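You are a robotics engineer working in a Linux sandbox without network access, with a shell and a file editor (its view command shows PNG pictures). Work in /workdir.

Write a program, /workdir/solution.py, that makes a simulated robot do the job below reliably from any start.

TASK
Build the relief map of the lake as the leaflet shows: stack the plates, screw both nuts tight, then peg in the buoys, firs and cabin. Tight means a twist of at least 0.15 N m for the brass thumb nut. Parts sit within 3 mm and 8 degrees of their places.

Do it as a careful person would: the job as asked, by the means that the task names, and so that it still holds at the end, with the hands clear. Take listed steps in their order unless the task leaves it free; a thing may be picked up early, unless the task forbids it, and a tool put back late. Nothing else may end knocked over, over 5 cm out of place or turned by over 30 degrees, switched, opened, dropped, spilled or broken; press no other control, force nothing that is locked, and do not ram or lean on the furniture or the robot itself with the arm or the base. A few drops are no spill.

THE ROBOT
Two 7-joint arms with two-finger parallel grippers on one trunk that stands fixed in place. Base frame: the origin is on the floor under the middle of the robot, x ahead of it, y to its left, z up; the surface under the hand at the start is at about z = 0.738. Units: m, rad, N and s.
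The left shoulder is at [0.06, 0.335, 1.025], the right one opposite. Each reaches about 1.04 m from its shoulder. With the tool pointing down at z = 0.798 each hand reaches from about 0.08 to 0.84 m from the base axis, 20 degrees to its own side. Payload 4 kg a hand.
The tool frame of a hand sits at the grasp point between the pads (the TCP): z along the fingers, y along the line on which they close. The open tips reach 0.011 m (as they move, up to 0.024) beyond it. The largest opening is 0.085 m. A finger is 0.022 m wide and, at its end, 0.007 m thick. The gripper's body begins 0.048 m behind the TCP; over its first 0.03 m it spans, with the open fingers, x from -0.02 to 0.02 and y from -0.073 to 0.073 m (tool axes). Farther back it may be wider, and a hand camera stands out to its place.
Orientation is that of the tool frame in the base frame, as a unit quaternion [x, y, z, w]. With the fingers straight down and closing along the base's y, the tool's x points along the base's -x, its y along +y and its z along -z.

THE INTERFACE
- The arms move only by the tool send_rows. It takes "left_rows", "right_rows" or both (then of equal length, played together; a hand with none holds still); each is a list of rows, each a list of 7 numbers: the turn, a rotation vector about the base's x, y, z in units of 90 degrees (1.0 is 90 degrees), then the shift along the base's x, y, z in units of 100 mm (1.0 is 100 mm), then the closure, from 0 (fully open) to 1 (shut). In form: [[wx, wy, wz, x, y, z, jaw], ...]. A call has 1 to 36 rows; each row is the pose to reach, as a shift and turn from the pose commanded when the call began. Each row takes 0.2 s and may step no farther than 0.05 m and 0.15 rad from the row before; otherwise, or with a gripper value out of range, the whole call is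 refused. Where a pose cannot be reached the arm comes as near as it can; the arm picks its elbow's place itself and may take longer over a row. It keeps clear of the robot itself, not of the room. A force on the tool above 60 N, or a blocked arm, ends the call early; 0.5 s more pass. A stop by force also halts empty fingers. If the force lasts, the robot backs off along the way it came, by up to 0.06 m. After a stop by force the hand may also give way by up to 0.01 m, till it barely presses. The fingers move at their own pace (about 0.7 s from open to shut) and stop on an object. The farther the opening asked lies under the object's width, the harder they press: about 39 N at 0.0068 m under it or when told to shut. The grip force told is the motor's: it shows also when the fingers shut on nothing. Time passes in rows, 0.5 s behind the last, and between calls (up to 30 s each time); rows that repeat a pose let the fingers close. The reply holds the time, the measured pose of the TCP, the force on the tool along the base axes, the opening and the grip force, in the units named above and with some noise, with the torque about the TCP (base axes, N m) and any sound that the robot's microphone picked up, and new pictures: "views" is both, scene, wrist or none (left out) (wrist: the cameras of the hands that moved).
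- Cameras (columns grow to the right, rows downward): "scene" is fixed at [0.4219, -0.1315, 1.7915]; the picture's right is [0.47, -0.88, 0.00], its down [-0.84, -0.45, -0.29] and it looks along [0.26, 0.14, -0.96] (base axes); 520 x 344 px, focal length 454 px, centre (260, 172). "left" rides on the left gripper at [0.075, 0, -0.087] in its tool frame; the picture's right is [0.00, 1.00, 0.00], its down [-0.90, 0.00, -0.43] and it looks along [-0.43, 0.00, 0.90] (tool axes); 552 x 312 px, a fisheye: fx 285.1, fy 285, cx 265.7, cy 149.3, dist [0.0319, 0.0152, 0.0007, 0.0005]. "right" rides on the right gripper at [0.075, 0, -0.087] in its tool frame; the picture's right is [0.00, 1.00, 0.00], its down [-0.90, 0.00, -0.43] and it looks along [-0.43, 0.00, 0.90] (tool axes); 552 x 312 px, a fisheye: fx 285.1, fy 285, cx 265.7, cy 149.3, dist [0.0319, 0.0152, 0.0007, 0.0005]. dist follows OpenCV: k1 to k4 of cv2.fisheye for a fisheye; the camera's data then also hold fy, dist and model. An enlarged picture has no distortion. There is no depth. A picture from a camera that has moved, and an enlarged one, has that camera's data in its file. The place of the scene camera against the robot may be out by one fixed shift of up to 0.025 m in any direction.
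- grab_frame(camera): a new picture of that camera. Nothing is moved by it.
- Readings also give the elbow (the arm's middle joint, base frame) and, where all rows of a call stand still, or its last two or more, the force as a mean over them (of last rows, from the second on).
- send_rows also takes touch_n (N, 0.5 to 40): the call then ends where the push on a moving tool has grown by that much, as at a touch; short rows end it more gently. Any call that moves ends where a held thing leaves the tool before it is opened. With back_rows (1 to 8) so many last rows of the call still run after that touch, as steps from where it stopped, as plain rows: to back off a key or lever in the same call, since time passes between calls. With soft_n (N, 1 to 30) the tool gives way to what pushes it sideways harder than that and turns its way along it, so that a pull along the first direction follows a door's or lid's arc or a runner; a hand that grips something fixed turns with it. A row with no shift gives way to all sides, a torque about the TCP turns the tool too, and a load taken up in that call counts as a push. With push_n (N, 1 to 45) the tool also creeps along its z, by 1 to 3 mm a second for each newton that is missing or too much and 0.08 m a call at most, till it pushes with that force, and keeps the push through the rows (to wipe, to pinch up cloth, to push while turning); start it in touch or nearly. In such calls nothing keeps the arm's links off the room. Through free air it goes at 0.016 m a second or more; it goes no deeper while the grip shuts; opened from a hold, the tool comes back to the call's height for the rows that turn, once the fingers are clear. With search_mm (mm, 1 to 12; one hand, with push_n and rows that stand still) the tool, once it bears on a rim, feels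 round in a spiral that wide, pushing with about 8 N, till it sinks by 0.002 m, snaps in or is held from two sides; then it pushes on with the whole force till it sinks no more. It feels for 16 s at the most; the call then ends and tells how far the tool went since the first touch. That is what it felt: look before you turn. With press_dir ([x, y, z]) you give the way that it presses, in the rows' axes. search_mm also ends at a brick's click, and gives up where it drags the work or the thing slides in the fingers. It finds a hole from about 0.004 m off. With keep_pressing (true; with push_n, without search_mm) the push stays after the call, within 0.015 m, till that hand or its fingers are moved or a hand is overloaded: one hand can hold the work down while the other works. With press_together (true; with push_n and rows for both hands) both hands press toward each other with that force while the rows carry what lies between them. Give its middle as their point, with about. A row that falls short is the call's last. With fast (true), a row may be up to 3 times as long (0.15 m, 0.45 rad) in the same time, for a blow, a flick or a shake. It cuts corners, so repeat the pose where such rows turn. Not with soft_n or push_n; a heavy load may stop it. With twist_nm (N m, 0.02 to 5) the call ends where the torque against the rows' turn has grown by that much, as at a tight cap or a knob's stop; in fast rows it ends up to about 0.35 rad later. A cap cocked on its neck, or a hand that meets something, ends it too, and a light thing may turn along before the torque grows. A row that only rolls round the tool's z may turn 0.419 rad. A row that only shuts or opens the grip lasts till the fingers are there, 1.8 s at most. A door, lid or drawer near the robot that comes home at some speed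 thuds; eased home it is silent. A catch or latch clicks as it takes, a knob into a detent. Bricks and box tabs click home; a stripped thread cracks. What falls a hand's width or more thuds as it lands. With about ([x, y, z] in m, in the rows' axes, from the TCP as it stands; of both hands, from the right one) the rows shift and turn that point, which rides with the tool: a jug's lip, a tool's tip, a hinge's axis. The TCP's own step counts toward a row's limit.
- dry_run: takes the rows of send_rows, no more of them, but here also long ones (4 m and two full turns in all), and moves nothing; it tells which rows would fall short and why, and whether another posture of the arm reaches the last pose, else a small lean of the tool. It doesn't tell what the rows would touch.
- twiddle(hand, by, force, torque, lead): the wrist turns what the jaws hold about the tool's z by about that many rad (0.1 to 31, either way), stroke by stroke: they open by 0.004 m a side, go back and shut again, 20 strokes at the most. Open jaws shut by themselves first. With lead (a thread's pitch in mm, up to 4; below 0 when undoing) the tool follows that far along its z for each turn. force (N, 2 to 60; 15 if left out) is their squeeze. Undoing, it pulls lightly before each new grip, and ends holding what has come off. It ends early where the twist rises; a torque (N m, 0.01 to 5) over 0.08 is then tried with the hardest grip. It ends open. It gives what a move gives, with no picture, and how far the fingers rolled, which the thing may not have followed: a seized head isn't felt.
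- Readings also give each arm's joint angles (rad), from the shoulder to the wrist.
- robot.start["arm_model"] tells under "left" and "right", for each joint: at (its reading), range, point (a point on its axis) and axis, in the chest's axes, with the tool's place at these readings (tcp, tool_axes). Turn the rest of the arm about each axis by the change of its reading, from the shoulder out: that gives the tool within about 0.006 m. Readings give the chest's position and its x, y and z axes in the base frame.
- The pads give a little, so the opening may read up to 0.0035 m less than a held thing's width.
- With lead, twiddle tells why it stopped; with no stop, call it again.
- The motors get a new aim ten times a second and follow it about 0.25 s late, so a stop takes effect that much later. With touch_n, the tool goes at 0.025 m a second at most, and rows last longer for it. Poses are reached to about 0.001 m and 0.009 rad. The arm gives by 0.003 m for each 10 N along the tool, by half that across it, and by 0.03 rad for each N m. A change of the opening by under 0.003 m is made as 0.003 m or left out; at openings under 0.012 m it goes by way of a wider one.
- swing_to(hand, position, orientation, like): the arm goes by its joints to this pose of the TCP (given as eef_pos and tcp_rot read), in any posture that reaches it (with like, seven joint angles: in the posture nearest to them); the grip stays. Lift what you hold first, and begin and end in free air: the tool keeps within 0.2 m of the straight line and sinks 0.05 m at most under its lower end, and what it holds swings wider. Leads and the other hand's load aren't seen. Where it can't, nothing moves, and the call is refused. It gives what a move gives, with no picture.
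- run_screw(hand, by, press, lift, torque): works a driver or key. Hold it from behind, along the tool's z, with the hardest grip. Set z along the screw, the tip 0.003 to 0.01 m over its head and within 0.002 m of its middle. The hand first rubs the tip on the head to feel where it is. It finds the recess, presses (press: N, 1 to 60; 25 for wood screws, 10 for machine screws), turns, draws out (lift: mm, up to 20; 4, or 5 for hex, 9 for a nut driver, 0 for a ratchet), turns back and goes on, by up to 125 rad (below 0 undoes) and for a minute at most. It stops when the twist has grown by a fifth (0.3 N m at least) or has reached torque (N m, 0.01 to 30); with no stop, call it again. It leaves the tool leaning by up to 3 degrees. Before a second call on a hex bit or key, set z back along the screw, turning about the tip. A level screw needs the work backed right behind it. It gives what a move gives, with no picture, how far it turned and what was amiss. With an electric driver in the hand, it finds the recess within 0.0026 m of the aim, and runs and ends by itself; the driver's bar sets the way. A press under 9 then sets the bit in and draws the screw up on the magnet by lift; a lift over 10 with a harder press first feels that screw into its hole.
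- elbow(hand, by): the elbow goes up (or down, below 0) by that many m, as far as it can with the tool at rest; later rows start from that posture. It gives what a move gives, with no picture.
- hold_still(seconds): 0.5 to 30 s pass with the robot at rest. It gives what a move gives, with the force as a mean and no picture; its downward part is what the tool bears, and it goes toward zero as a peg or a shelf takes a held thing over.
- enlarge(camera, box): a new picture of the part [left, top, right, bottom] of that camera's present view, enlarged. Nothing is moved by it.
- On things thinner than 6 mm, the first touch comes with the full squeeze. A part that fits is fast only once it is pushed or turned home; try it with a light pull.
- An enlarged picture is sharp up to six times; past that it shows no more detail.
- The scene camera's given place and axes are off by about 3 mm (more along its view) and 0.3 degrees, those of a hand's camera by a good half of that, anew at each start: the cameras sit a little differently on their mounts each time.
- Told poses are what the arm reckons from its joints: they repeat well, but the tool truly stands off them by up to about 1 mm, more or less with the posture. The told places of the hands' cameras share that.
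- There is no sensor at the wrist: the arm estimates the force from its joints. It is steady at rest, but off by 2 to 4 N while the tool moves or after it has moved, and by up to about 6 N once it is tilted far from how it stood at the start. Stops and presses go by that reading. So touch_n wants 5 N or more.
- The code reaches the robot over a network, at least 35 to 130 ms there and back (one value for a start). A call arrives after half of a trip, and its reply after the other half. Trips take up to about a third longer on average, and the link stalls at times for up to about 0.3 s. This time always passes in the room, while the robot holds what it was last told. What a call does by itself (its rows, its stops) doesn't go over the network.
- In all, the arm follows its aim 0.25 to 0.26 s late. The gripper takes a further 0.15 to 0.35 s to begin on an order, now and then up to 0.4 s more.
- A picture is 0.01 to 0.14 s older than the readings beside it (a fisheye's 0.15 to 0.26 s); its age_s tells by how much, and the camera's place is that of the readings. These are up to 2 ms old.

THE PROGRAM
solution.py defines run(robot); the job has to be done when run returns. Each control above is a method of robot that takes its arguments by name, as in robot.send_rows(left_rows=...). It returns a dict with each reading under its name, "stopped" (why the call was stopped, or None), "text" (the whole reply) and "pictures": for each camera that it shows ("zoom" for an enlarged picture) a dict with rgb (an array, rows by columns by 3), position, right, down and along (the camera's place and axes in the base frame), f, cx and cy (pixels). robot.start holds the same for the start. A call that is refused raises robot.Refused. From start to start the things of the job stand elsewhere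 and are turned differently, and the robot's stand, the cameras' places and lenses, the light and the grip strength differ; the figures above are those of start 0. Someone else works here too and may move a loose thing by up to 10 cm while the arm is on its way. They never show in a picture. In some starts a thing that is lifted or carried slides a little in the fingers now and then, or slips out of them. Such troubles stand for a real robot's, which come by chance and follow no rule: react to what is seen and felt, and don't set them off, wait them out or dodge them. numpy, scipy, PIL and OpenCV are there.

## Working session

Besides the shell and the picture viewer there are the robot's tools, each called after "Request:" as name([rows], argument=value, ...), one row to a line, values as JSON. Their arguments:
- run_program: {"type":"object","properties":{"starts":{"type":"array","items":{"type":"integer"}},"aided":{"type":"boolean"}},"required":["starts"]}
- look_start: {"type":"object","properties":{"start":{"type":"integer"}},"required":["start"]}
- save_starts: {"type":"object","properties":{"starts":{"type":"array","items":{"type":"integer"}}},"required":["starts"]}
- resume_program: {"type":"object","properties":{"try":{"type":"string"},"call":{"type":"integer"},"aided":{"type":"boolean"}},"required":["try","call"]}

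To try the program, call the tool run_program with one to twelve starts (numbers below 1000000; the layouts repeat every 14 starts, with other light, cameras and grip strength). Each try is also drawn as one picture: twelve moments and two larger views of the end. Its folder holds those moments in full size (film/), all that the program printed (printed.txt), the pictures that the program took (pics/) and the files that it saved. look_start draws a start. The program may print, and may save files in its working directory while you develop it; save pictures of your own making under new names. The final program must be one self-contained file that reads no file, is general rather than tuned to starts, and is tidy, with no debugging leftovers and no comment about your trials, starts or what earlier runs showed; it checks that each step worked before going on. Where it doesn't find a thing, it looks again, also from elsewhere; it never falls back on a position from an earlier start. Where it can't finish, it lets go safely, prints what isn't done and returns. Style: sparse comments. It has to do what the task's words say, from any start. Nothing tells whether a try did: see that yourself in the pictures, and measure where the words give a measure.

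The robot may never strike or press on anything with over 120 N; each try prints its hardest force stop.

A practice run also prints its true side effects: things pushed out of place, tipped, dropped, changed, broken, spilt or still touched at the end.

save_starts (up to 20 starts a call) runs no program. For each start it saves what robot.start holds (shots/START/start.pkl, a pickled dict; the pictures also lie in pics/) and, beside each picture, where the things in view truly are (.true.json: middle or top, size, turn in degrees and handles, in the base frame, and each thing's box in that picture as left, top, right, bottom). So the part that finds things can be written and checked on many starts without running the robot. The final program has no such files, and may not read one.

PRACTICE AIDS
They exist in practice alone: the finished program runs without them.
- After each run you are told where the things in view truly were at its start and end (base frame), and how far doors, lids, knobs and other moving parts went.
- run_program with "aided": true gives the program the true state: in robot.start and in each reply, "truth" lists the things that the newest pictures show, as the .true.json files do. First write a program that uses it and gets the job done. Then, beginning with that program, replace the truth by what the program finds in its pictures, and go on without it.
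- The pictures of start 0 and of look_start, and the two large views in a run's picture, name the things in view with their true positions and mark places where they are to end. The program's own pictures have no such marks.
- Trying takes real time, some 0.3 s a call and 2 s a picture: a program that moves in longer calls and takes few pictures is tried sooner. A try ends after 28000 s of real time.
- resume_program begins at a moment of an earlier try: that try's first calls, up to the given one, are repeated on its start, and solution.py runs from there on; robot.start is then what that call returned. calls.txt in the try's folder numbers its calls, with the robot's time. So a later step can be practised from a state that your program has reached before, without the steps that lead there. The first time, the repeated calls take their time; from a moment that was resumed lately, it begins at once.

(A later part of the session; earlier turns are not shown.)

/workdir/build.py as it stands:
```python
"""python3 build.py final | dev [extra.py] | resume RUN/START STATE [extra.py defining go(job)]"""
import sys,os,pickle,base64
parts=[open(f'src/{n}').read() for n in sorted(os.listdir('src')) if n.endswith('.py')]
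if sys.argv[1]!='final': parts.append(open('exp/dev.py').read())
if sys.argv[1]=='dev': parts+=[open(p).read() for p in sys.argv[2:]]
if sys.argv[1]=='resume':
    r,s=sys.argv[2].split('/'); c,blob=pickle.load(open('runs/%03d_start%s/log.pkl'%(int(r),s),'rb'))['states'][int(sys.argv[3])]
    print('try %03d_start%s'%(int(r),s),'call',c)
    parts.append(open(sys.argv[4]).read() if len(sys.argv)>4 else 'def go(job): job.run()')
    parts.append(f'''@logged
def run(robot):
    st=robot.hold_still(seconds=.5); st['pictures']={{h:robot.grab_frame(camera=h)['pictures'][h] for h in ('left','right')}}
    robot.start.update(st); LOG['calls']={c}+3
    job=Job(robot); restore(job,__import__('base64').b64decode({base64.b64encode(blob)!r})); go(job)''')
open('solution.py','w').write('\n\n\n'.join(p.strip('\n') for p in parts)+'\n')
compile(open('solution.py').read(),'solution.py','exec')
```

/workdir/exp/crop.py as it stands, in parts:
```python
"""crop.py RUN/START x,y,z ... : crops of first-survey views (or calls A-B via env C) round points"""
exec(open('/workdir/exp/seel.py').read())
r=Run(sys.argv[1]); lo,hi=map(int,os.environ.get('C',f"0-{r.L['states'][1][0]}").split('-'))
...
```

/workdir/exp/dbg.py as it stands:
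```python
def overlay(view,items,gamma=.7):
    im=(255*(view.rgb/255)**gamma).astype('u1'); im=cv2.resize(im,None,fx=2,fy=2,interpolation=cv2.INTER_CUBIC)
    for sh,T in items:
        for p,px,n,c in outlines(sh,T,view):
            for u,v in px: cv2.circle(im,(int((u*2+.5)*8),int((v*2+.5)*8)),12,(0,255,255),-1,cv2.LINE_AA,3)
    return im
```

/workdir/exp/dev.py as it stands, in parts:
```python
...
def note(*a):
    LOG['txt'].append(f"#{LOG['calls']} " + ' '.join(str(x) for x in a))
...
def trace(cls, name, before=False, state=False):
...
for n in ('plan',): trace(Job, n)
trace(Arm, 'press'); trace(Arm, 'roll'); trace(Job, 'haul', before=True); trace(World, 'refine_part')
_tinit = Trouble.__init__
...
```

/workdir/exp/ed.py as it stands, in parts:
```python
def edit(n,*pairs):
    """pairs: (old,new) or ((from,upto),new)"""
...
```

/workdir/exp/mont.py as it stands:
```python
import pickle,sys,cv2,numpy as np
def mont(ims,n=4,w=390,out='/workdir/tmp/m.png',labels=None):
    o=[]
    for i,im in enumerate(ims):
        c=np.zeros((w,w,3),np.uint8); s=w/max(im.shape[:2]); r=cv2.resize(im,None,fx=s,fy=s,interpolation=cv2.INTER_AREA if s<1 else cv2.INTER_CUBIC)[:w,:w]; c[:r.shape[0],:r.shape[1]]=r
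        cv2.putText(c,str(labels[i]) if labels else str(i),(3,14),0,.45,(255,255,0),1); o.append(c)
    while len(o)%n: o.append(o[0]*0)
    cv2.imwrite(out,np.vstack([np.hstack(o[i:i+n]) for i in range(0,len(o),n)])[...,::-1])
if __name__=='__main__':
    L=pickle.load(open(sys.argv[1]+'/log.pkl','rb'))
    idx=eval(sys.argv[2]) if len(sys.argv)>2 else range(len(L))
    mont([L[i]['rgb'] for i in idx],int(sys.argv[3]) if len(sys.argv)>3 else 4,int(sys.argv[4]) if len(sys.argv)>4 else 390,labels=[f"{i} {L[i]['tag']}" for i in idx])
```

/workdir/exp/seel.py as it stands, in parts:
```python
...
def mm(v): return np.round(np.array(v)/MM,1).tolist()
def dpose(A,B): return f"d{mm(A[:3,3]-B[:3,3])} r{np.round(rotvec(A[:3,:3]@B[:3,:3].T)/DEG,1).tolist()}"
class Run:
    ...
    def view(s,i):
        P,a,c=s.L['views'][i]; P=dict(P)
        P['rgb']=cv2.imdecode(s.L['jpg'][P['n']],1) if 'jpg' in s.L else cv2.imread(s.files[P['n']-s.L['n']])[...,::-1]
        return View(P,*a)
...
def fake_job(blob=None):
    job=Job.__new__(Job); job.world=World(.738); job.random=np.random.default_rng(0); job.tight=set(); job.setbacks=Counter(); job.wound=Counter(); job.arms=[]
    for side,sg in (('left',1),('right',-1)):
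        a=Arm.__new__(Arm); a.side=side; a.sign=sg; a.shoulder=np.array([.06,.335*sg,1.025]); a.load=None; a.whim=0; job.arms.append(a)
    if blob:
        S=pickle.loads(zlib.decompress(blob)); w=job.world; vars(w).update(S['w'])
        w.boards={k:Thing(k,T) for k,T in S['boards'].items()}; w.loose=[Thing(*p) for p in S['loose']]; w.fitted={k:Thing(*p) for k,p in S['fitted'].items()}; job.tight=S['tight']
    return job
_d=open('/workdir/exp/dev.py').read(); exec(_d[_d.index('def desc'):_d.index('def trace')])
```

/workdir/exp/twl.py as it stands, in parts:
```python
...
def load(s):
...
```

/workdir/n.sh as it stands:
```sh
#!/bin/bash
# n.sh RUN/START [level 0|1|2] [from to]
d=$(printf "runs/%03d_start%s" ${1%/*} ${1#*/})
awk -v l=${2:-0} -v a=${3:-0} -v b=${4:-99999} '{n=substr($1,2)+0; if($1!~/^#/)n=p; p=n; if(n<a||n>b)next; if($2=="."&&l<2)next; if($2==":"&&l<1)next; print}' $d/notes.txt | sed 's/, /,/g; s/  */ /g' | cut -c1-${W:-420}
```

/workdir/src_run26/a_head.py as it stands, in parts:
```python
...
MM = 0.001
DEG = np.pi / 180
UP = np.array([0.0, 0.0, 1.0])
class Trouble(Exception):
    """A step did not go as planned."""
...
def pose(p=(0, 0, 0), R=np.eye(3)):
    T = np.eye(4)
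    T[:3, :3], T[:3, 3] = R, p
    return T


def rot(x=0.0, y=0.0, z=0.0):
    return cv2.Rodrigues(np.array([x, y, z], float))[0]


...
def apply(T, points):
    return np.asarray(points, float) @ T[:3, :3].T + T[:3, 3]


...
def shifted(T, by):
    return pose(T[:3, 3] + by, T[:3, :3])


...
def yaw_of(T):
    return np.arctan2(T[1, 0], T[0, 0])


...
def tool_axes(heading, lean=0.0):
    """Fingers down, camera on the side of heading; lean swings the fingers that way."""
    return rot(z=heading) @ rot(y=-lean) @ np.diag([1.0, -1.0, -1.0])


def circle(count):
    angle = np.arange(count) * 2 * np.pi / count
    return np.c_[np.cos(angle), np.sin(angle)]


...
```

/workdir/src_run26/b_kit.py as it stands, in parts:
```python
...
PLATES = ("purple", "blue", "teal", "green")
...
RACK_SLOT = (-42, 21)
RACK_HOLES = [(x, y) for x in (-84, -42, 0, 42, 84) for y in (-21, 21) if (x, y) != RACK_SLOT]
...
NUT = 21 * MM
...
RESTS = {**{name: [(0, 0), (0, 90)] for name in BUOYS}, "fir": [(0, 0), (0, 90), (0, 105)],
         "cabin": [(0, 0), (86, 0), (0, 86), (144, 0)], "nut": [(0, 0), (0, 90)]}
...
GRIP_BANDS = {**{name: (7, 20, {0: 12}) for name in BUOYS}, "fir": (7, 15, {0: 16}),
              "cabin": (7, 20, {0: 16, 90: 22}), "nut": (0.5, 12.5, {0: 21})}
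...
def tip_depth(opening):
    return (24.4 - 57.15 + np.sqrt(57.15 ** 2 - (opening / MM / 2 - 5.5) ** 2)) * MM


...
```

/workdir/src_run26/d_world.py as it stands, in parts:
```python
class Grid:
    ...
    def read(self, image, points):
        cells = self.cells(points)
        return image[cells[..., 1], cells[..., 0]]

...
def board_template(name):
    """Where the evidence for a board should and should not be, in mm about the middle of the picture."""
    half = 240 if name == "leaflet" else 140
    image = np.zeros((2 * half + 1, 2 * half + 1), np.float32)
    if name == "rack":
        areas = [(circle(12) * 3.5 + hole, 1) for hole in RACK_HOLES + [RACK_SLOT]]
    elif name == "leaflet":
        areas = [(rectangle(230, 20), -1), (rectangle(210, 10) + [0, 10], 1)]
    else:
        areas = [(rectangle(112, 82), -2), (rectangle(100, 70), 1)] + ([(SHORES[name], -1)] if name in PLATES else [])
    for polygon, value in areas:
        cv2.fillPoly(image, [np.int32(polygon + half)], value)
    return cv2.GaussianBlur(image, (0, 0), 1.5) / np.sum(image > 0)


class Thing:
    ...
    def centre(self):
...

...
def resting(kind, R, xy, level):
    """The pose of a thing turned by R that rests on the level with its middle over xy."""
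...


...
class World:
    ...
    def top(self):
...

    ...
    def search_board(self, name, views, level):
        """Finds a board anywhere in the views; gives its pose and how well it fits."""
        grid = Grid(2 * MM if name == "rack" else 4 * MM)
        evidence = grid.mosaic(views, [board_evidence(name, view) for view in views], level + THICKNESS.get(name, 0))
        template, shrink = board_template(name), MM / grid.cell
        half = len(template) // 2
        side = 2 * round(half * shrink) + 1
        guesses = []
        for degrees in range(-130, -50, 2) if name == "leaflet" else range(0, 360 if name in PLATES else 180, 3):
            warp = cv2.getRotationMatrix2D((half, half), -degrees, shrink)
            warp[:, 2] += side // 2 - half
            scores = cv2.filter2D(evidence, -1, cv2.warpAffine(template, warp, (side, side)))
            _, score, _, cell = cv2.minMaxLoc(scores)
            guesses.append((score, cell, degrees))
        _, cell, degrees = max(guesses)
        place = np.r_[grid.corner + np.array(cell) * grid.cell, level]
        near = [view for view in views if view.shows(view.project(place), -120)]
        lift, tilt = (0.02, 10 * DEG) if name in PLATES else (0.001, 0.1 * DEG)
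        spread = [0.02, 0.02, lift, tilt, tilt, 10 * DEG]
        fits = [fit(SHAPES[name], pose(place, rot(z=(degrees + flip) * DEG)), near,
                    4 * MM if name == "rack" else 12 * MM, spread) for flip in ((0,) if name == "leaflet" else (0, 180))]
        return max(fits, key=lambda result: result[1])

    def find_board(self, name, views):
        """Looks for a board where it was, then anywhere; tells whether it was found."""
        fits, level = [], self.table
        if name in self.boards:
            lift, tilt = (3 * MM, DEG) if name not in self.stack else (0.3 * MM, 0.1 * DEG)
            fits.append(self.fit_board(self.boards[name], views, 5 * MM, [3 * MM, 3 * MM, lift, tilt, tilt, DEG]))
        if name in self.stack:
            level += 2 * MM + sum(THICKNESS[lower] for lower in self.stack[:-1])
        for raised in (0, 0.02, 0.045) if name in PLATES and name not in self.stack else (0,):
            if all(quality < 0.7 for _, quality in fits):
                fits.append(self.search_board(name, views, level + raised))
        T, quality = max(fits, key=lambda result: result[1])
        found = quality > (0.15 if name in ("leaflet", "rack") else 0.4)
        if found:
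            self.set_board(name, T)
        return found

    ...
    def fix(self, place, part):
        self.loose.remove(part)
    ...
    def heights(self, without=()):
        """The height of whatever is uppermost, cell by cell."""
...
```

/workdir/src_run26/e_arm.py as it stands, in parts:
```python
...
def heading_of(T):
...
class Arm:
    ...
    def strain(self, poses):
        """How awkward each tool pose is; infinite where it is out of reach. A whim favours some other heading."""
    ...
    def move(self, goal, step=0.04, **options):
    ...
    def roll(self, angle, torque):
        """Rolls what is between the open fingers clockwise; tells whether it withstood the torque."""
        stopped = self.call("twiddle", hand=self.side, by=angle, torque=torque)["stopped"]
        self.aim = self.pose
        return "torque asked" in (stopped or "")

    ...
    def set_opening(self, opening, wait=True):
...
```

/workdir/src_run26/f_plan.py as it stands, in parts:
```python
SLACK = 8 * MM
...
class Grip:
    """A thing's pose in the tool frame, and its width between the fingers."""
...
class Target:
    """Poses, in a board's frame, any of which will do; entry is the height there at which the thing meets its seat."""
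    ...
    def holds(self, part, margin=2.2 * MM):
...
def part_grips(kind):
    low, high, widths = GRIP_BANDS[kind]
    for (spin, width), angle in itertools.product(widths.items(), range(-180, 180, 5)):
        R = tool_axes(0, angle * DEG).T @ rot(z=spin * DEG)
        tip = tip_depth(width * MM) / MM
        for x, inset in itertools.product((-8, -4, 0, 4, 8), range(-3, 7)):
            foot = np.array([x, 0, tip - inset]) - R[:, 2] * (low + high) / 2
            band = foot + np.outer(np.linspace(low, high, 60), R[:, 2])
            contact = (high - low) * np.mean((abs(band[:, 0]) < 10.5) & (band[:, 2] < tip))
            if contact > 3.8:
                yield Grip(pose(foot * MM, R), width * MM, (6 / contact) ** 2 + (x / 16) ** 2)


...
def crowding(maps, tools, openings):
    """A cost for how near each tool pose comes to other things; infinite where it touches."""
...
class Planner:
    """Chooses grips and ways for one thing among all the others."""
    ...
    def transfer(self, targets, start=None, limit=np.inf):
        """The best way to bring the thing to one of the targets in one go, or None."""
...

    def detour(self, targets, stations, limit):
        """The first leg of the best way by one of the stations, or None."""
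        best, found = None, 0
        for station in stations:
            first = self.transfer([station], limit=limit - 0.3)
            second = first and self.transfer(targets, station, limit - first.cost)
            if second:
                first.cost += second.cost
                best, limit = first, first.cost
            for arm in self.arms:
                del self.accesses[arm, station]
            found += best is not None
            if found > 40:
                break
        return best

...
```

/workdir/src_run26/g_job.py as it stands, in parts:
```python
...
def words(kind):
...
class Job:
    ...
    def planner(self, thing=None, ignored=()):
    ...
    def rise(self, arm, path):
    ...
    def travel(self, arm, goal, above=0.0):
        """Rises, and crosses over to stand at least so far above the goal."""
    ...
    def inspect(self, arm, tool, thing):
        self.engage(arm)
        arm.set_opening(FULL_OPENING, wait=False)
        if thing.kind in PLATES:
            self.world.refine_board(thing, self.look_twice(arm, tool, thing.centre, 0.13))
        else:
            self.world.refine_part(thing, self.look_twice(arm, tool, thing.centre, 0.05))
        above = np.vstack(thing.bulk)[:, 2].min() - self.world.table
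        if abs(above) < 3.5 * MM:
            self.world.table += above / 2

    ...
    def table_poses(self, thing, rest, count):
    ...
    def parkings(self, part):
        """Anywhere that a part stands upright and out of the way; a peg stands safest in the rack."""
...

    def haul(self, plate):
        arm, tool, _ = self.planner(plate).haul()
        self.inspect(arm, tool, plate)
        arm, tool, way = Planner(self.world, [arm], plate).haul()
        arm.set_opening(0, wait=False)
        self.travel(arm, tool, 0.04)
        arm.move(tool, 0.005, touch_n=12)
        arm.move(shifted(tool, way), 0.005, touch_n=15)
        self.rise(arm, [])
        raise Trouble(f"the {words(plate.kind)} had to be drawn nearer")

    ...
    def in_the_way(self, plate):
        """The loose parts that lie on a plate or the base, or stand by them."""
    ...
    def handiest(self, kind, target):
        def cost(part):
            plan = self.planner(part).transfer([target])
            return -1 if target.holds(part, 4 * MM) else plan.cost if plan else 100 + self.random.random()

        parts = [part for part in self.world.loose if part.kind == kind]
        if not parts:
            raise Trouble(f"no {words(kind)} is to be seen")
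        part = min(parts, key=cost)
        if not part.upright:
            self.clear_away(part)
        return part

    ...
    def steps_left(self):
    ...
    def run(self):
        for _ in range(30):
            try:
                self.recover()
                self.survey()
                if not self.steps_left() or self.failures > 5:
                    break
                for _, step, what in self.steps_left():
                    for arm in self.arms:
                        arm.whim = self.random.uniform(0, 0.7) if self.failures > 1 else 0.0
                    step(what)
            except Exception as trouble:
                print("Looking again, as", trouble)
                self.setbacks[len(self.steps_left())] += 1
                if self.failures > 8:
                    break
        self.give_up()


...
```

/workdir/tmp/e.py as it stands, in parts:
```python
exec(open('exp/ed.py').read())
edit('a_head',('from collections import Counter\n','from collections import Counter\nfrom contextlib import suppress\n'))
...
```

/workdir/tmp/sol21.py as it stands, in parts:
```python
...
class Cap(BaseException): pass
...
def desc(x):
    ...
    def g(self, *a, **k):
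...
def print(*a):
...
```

View /workdir/tmp/m.png

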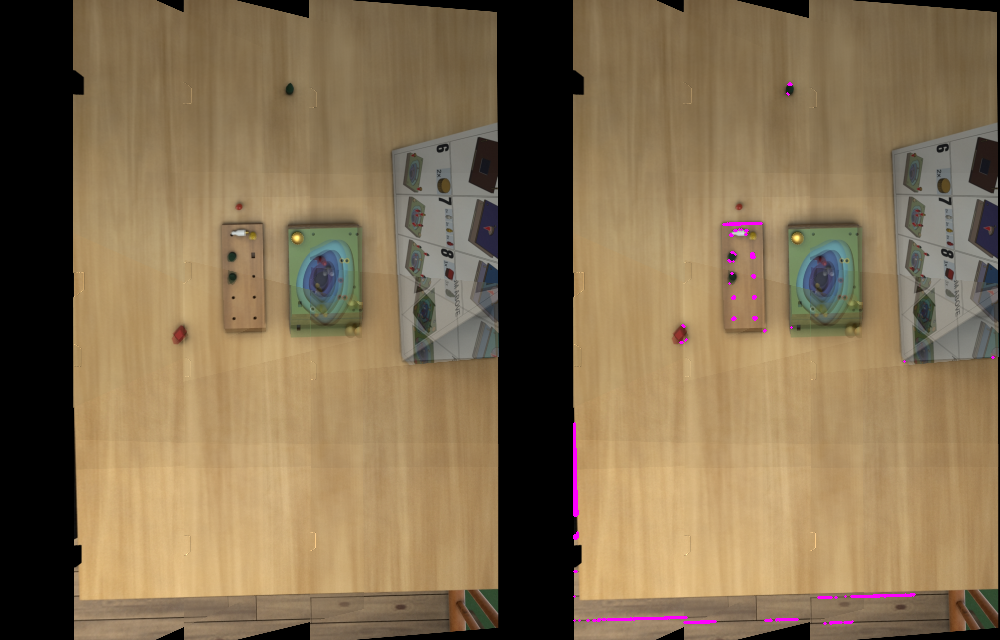

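```bash
cd /workdir && cat exp/ed.py && python3 - <<'E'
exec(open('exp/ed.py').read())
edit('d_world',
("""        areas = [(circle(12) * 3.5 + hole, 1) for hole in RACK_HOLES + [RACK_SLOT]]
""","""        areas = [(circle(12) * 3.5 + hole + [aside, 0], -0.5 if aside else 1)
                 for hole in RACK_HOLES + [RACK_SLOT] for aside in (-15, 0, 15)]
"""),
("""        guesses = []
        for degrees in range(-130""","""        remote = 0
        if name == "rack" and name in self.boards:
            remote = 0.5 * np.linalg.norm(grid.points(level) - self.boards[name].pose[:3, 3], axis=2)
        guesses = []
        for degrees in range(-130"""),
("cv2.minMaxLoc(scores)","cv2.minMaxLoc(scores - remote)"),
("            if all(quality < 0.7 for _, quality in fits):","            if all(quality < (0.3 if name == \"rack\" else 0.7) for _, quality in fits):"),
)
edit('f_plan',
("""            contact = (high - low) * np.mean((abs(band[:, 0]) < 10.5) & (band[:, 2] < tip))
            if contact > 3.8:
                yield Grip(pose(foot * MM, R), width * MM, (6 / contact) ** 2 + (x / 16) ** 2)
""","""            depths = (tip - band[:, 2]) * (abs(band[:, 0]) < 10.5)
            contact = (high - low) * np.mean(depths > 0)
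            if contact > 3.8 and depths.max() > 2.5:
                yield Grip(pose(foot * MM, R), width * MM, (6 / contact) ** 2 + (x / 16) ** 2 + (1.5 / depths.max()) ** 2)
"""),
("""    def detour(self""","""    def nudge(self):
        \"\"\"An arm, a pose of its shut fingers beside a hemmed-in part, and a way to push the part into the open.\"\"\"
        part, points, lengths = self.thing, np.vstack(self.thing.bulk), np.arange(0, 0.17, 0.005)
        room = cv2.distanceTransform(np.uint8(self.heights < part.centre[2] - 2 * MM), cv2.DIST_L2, 3) * MM
        choices = []
        for degrees, aside, quarter, lean in itertools.product(range(0, 360, 15), range(-8, 9, 4), range(4), (0, 20 * DEG)):
            bearing = yaw_of(self.world.top.pose) + degrees * DEG
            axes = rot(z=bearing)
            behind, _, below = ((points - part.centre) @ axes).min(0)
            tips = part.centre + axes @ [behind - 17 * MM, aside * MM, below + (2.5 + 11 * np.sin(lean)) * MM]
            tool = pose(tips, tool_axes(bearing + quarter * 90 * DEG, lean)) @ pose(-tip_depth(0) * UP)
            if np.isinf(crowding(self.round_source, tool[None], [0])):
                continue
            ways = np.outer(lengths, axes[:, 0])
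            path = np.array([shifted(tool, way) for way in ways])
            hemmed = 200 * np.maximum(0.035 - self.world.grid.read(room, part.centre + ways - 0.01 * axes[:, 0]), 0)
            near = crowding(self.round_source, path, [0])
            for arm in self.arms:
                costs = np.maximum.accumulate(arm.strain(path) + near) + hemmed + 10 * lengths + (aside / 8) ** 2 + lean
                end = 4 + np.argmin(costs[4:])
                choices.append((costs[end], arm, tool, ways[end]))
        cost, *choice = min(choices, key=lambda choice: choice[0], default=[np.inf])
        if np.isinf(cost):
            raise Trouble(f"there is no way to get at the {part.kind} part")
        return choice

    def detour(self"""),
)
edit('e_arm',("by=angle, torque=torque)","by=angle, force=60, torque=torque)"))
edit('g_job',
(("    def haul(self, plate):","        arm.set_opening(0, wait=False)"),"""    def shove(self, thing):
        \"\"\"Slides a thing that offers no grip to a better place.\"\"\"
        choose = Planner.haul if thing.kind in PLATES else Planner.nudge
        arm, tool, _ = choose(self.planner(thing))
        self.inspect(arm, shifted(tool, (thing.centre - apply(tool, tip_depth(0) * UP)) * [1, 1, 0]), thing)
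        arm, tool, way = choose(Planner(self.world, [arm], thing))
"""),
("""f"the {words(plate.kind)} had to be drawn nearer")""","""f"the {words(thing.kind)} had to be slid to a better place")"""),
("""        if thing.kind in PLATES:
            self.haul(thing)
        raise Trouble(f"there is no good grip on the {words(thing.kind)}")
""","""        self.shove(thing)
"""),
("""            plan = self.planner(part).transfer([target])
            return -1 if target.holds(part, 4 * MM) else plan.cost if plan else 100 + self.random.random()
""","""            if part in on_stack:
                return -1 - target.holds(part, 4 * MM)
            plan = self.planner(part).transfer([target])
            return plan.cost if plan else 100 + self.random.random()
"""),
("""        parts = [part for part in self.world.loose if part.kind == kind]
""","""        on_stack = self.in_the_way(self.world.top)
        parts = [part for part in self.world.loose if part.kind == kind]
"""),
("for _ in range(30):","for _ in range(45):"),("self.failures > 5","self.failures > 8"),("""                if self.failures > 8:
                    break
        self.give""","""                if self.failures > 11:
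                    break
        self.give"""),
)
E
sed -n '/def shove/,/def measure_seat/p' src/g_job.py; sed -n '/    def run(self)/,$p' src/g_job.py
```

```text
def edit(n,*pairs):
    """pairs: (old,new) or ((from,upto),new)"""
    p=f'/workdir/src/{n}.py'; s=open(p).read()
    for a,b in pairs:
        if isinstance(a,tuple): i=s.index(a[0]); j=s.index(a[1],i); s=s[:i]+b+s[j:]
        else:
            assert s.count(a)==1,(n,a,s.count(a)); s=s.replace(a,b)
    open(p,'w').write(s)
    def shove(self, thing):
        """Slides a thing that offers no grip to a better place."""
        choose = Planner.haul if thing.kind in PLATES else Planner.nudge
        arm, tool, _ = choose(self.planner(thing))
        self.inspect(arm, shifted(tool, (thing.centre - apply(tool, tip_depth(0) * UP)) * [1, 1, 0]), thing)
        arm, tool, way = choose(Planner(self.world, [arm], thing))
        arm.set_opening(0, wait=False)
        self.travel(arm, tool, 0.04)
        arm.move(tool, 0.005, touch_n=12)
        arm.move(shifted(tool, way), 0.005, touch_n=15)
        self.rise(arm, [])
        raise Trouble(f"the {words(thing.kind)} had to be slid to a better place")

    def fetch(self, thing, targets, waiting=()):
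        """Takes a thing up so that it can go to one of the targets, by way of other places if need be."""
        for _ in range(4):
            plan = self.make_room(thing, targets, waiting)
            if plan is None:
                break
            if thing.kind in PLATES and plan.target.board:
                self.measure_seat(plan)
            self.inspect(plan.arm, plan.source, thing)
            plan = Planner(self.world, [plan.arm], thing).transfer([plan.target], limit=plan.cost + 1.5)
            if plan is None:
                continue
            self.take(thing, plan)
            if plan.target in targets:
                return plan
            self.put(plan)
        self.shove(thing)

    def measure_seat(self, plan):
    def run(self):
        for _ in range(45):
            try:
                self.recover()
                self.survey()
                if not self.steps_left() or self.failures > 8:
                    break
                for _, step, what in self.steps_left():
                    for arm in self.arms:
                        arm.whim = self.random.uniform(0, 0.7) if self.failures > 1 else 0.0
                    step(what)
            except Exception as trouble:
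                print("Looking again, as", trouble)
                self.setbacks[len(self.steps_left())] += 1
                if self.failures > 11:
                    break
        self.give_up()


def run(robot):
    job = Job(robot)
    job.run()
    print("Not done: " + ", ".join(text for text, _, _ in job.steps_left()) if job.steps_left() else "The map is built.")
```

```bash
cd /workdir && python3 - <<'E'
exec(open('exp/ed.py').read())
edit('g_job',
("""            if plan is None:
                break
            if thing.kind in PLATES and plan.target.board:""","""            if plan is None:
                self.shove(thing)
                break
            if thing.kind in PLATES and plan.target.board:"""),
("""        self.shove(thing)

    def measure""","""        raise Trouble(f"there was no good grip on the {words(thing.kind)}")

    def measure"""),
("""        self.rise(arm, [])
        raise Trouble(f"the {words(thing.kind)} had to be slid to a better place")
""","""        arm.move(shifted(tool, way - 3 * MM * way / np.linalg.norm(way)))
        self.rise(arm, [])
"""))
E
cat > tmp/a.py <<'E'
exec(open('/workdir/exp/seel.py').read())
r=Run('26/61'); job=fake_job(r.L['states'][19][1]); w=job.world
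V=[r.view(i) for i in range(205,217)]
T,q=w.search_board('rack',V,w.table); print('known',mm(T[:3,3]),q)
del w.boards['rack']; T,q=w.search_board('rack',V,w.table); print('new',mm(T[:3,3]),q)
for a in ['26/%d'%s for s in (51,54,55,56,57,59,60,61,62,63)]+['21/%d'%s for s in (42,44,45,46,47,48,49,50,52)]:
    r=Run(a); c,b=r.L['states'][1]; w=fake_job(b).world
    pad={i for f in r.L['fits'] if f[0]=='pads' for i in f[3]}
    ids=[i for i,v in enumerate(r.L['views']) if v[2]<=c and i not in pad and i+1 not in pad][:12]
    old=w.boards.pop('rack'); T,q=w.search_board('rack',[r.view(i) for i in ids],w.table); print(a,dpose(T,old.pose),round(q,2),end=' | ')
    for p in w.loose:
        if not p.upright:
            job=fake_job(b); p=job.world.loose[w.loose.index(p)]; print(desc(p),desc(job.plan(p,job.parkings(p))),end='; ')
    print()
r=Run('25/52'); i=[c for c,_ in r.L['states']].index(288); job=fake_job(r.L['states'][i][1])
for p in job.world.loose:
    if not p.upright:
        t=time.time()
        try: arm,tool,way=job.planner(p).nudge(); print(desc(p),mm(p.centre),arm.side,mm(tool[:3,3]),heading_of(tool)/DEG,mm(way),time.time()-t)
        except Trouble as e: print(desc(p),e)
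E
python3 tmp/a.py
```

```text
known [545.6, 85.8, 747.0] 0.5679012345679012
new [545.6, 85.8, 747.0] 0.5679012345679012
26/51 d[0.0, 0.0, -0.0] r[0.0, -0.0, -0.0] 1.0 | 
26/54 d[0.0, 0.0, 0.0] r[0.0, 0.0, 0.0] 0.97 | 
26/55 d[0.0, -0.0, -0.0] r[-0.0, -0.0, 0.0] 1.0 | 
26/56 d[0.0, -0.0, 0.0] r[0.0, -0.0, 0.0] 0.91 | white@[590, 32, 748]tilt90 [right c4.6 g0.4 w12 h-16 l0 -> table [420, 27] h89 l0]; 
26/57 d[0.0, -0.0, -0.0] r[0.0, -0.0, -0.0] 0.88 | white@[568, 227, 749]tilt90 [left c4.1 g1.1 w12 h71 l-35 -> table [524, -14] h-45 l55]; red@[538, 381, 749]tilt90 [left c4.1 g1.1 w12 h-87 l-35 -> table [524, -14] h-45 l55]; yellow@[649, 314, 749]tilt90 [left c4.4 g0.3 w12 h-7 l-0 -> table [573, -6] h-67 l-0]; 
26/59 d[-0.0, 0.0, 0.0] r[0.0, 0.0, 0.0] 0.99 | 
26/60 d[0.0, -0.0, 0.0] r[0.0, -0.0, -0.0] 0.92 | 
26/61 d[0.0, 0.0, 0.0] r[0.0, 0.0, 0.0] 0.83 | 
26/62 d[0.0, 0.0, 0.0] r[0.0, 0.0, 0.0] 1.0 | fir@[471, -201, 762]tilt105 ; 
26/63 d[0.0, 0.0, 0.0] r[-0.0, -0.0, 0.0] 1.0 | 
21/42 d[0.0, -0.0, 0.0] r[-0.0, -0.0, -0.0] 1.0 | white@[590, 30, 739]tilt90 [left c4.4 g0.4 w12 h-16 l0 -> table [327, -178] h-31 l0]; 
21/44 d[0.0, -0.0, 0.0] r[0.0, 0.0, 0.0] 0.86 | fir@[658, -156, 758]tilt105 ; 
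21/45 d[0.0, 0.0, 0.0] r[-0.0, 0.0, -0.0] 0.99 | 
21/46 d[0.0, 0.0, 0.0] r[0.0, -0.0, -0.0] 1.0 | 
21/47 d[0.0, 0.0, 0.0] r[-0.0, 0.0, -0.0] 0.76 | 
21/48 d[0.0, 0.0, 0.0] r[-0.0, -0.0, 0.0] 1.0 | fir@[473, -202, 753]tilt105 ; 
21/49 d[-0.2, 0.0, -0.6] r[-0.0, -0.0, 0.1] 1.0 | 
21/50 d[-0.0, 0.0, 0.0] r[0.0, -0.0, -0.0] 0.54 | 
21/52 d[0.0, 0.0, 0.0] r[0.0, -0.0, -0.0] 1.0 | cabin@[647, -190, 756]tilt86 [right c1.5 g0.3 w16 h-10 l-1 -> table [481, -90] h20 l-1]; 
white@[645, -63, 752]tilt90 there is no way to get at the white part
fir@[647, -46, 757]tilt105 [662.2, -30.5, 751.3] right [659.1, -2.2, 772.2] -1.861054601605359 [-0.6, -20.0, -0.0] 0.25014376640319824
```

```bash
cd /workdir && python3 - <<'E'
exec(open('exp/ed.py').read())
edit('f_plan',("if contact > 3.8 and depths.max() > 2.5:","if contact > 3.8 and depths.max() > 0.9:"),("(1.5 / depths.max()) ** 2","(2 / depths.max()) ** 3"))
E
cat > tmp/a.py <<'E'
exec(open('/workdir/exp/seel.py').read())
def depth(g,kind):
    lo,hi,_=GRIP_BANDS[kind]; b=apply(g.hold,[[0,0,lo*MM],[0,0,hi*MM]])/MM; b[:,2]=tip_depth(g.width)/MM-b[:,2]; return b[:,[0,2]].round(1).tolist()
for a in ['26/56','26/62','21/44']:
    r=Run(a); c,b=r.L['states'][1]; job=fake_job(b)
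    for p in job.world.loose:
        if not p.upright:
            for k in range(2):
                pl=job.plan(p,job.parkings(p)); print(a,desc(p),desc(pl),pl and depth(pl.grip,p.kind))
                if not pl: break
                p.pose=pl.goal
E
python3 tmp/a.py;  W=250 ./n.sh 26/62 0 767 850 | grep -E "TAKE|plan"
```

```text
26/56 white@[590, 32, 748]tilt90 [right c4.6 g0.3 w12 h-16 l0 -> table [420, 27] h89 l0] [[-10.5, 5.0], [2.5, 5.0]]
26/56 white@[420, 10, 748]tilt90 [left c3.8 g0.8 w12 h-91 l60 -> table [405, 141] h-30 l-30] [[-4.8, -2.6], [-11.2, 8.6]]
26/62 fir@[471, -201, 762]tilt105 [right c7.3 g0.6 w16 h-2 l0 -> table [488, -442] h43 l0] [[3.9, 7.0], [-3.9, 5.0]]
26/62 fir@[496, -435, 762]tilt105 [right c6.6 g3.2 w16 h-137 l-45 -> table [580, -475] h-15 l60] [[-3.5, -2.0], [3.5, 2.0]]
21/44 fir@[658, -156, 758]tilt105 [right c7.5 g0.8 w16 h38 l15 -> table [452, 197] h98 l15] [[-7.5, 4.0], [-0.5, 0.0]]
21/44 fir@[453, 189, 758]tilt105 [left c6.6 g3.2 w16 h98 l-45 -> table [420, 21] h-90 l60] [[-3.5, -2.0], [3.5, 2.0]]
#790 plan fir@[474,-198,762]tilt105 (,) = [right c6.2 g0.6 w16 h-8 l5 -> table [394,158] h67 l5] 5s
#790 plan fir@[474,-198,762]tilt105 (,) (cabin@[450,89,750]) = [left c6.3 g0.6 w16 h-8 l5 -> table [578,-64] h-23 l5] 6s
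#794 TAKE fir@[475,-197,757]tilt90 [right c0.6 g0.6 w16 h-4 l-5 -> table [393,157] h67 l10]
#806 plan fir@[399,170,761]tilt105 (,) = [left c5.6 g2.2 w16 h-113 l-45 -> table [669,330] h0 l60] 10s
#806 plan fir@[399,170,761]tilt105 (,) (cabin@[450,89,750]) = [left c5.6 g2.2 w16 h-113 l-45 -> table [669,330] h0 l60] 11s
#813 TAKE fir@[398,170,762]tilt105 [left c5.6 g2.2 w16 h-112 l-45 -> table [669,330] h0 l60]
#827 plan fir@[690,330,751] () = [left c0.8 g0.7 w16 h-0 l0 -> green [681,216] h-13 l0] 1s
#832 TAKE fir@[691,330,751] [left c0.8 g0.7 w16 h-0 l0 -> green [681,216] h-13 l0]
```

```bash
cd /workdir && python3 - <<'E'
exec(open('exp/ed.py').read())
edit('f_plan',("depths.max() > 0.9:","depths.max() > 1.9:"))
E
cat > exp/gap.py <<'E'
exec(open('/workdir/exp/seel.py').read())
rng=np.random.default_rng(1)
for a in sys.argv[1:]:
    r=Run(a); b=r.L['states'][-9][1]; out=[]
    for k in range(8):
        job=fake_job(b); w=job.world; H=w.heights(); kind=('white','fir')[k%2]
        while 1:
            xy=(w.boards['rack'].pose[:2,3]+w.top.pose[:2,3])/2+rng.uniform(-1,1,2)*[.03,.08]-[.015,0]
            p=Thing(kind,resting(kind,rot(z=rng.uniform(0,6.3))@rot(y=RESTS[kind][-1][1]*DEG),xy,w.table))
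            if w.grid.read(H,np.vstack(p.bulk)).max()<w.table+MM: break
        w.loose.append(p); P=job.planner(p)
        if P.transfer([Target(None,job.table_poses(p,p.pose[:3,:3],60))]): out.append('grip'); continue
        try: arm,tool,way=P.nudge(); out.append(f'{(p.centre-w.top.centre)[1]/MM:.0f}>{way[0]/MM:.0f},{way[1]/MM:.0f}')
        except Trouble: out.append('NONE')
    print(a,'gap',round((w.top.pose-w.boards['rack'].pose)[0,3]/MM-111),out)
E
python3 exp/gap.py 26/51 26/54 26/55 26/56 26/57 26/59 26/60 26/63
```

```text
26/51 gap 55 ['72>1,65', '47>1,100', '-38>-0,-20', '-38>6,-24', '2>1,135', '-49>-0,-20', '-78>0,20', '54>1,90']
26/54 gap 53 ['40>0,20', '4>-0,-155', '23>5,-19', '51>-8,29', '-11>-0,-140', 'grip', 'grip', 'grip']
26/55 gap 53 ['44>0,95', '2>0,145', '76>0,70', '21>0,120', '74>0,65', '-11>-0,-135', '47>0,95', 'grip']
26/56 gap 79 ['grip', 'grip', '45>1,100', '53>26,91', '12>-16,-58', '-43>26,43', 'grip', '9>37,130']
26/57 gap 91 ['grip', 'grip', '52>6,95', 'grip', 'grip', '-34>13,-15', 'grip', 'grip']
26/59 gap 50 ['35>11,115', '-71>-6,-65', 'grip', '36>10,110', '77>6,70', 'grip', '-65>-6,-70', 'grip']
26/60 gap 49 ['36>-7,100', 'grip', '-80>5,-70', '-28>8,-120', 'grip', '14>-8,115', '-44>7,-105', '39>-7,95']
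26/63 gap 51 ['56>1,85', '8>1,130', 'grip', '70>1,70', '71>1,75', '32>1,110', '17>1,125', '-26>-1,-125']
```

```bash
cd /workdir && python3 - <<'E'
exec(open('exp/ed.py').read())
edit('f_plan',("hemmed = 200 *","hemmed = 600 *"))
E
cat > exp/r7.py <<'E'
CAP = 4600
RNG = np.random.default_rng(int(time.time() * 1e6) % 2**31)
DROPPED = set()
_enter = Job.enter
def enter(self, plan, depth):
    arm = plan.arm; kind = arm.load.thing.kind; n = len(self.steps_left())
    if plan.target.board.kind != 'rack' and n in (11, 10, 8, 6, 4, 2, 1) and n not in DROPPED:
        DROPPED.add(n)
        if RNG.random() < .75:
            top = self.world.top.pose[:3, 3]
            where = RNG.random() < .65
            xy = top[:2] + (RNG.uniform(-1, 1, 2) * [.04, .06] if where else [-.09, 0] + RNG.uniform(-1, 1, 2) * [.02, .08])
            now = (arm.aim @ arm.load.hold)[:3, 3]
            self.travel(arm, shifted(arm.aim, np.r_[xy - now[:2], 0]))
            arm.set_opening(arm.load.width + .02); arm.load = None
            raise Trouble(f'DROP {kind} ' + ('lake' if where else 'gap'))
    return _enter(self, plan, depth)
Job.enter = enter
_peg = Job.peg
def peg(self, place):
    if self.failures > 4:
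        c = [p for p in self.world.loose if p.kind == place[0]]
        if c:
            p = min(c, key=lambda p: np.linalg.norm(p.centre - self.world.top.centre) + .2 * p.upright)
            note('TROUBLE SKIPPED', desc(p)); return self.world.fix(place, p)
    return _peg(self, place)
Job.peg = peg
_roll = Arm.roll
LADDER = []
def roll(self, angle, torque):
    home = self.aim
    ok = _roll(self, angle, torque)
    if ok: LADDER.append(1)
    if ok and len(LADDER) == 3:
        self.move(home); self.set_opening(0); grip = self.squeeze; self.set_opening(NUT + SLACK); out = []
        for ratio in (.0065, .007, .0075, .008, .009):
            self.move(home); out.append(_roll(self, .3, ratio * grip))
        note('TROUBLE LADDER', grip, ''.join('.T'[int(o)] for o in out))
    return ok
Arm.roll = roll
trace(Job, 'shove', before=True)
E
sed -i "s/trace(Job, 'haul', before=True); //" exp/dev.py; python3 - <<'E'
s=open('/workdir/exp/r7.py').read().replace("trace(Job, 'shove', before=True)\n","");open('/workdir/exp/r7.py','w').write(s)
s=open('/workdir/exp/dev.py').read().replace("trace(Arm, 'roll'); ","trace(Arm, 'roll'); trace(Job, 'shove', before=True); ");open('/workdir/exp/dev.py','w').write(s)
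E
python3 build.py dev exp/r7.py
```

```text
(no output)
```

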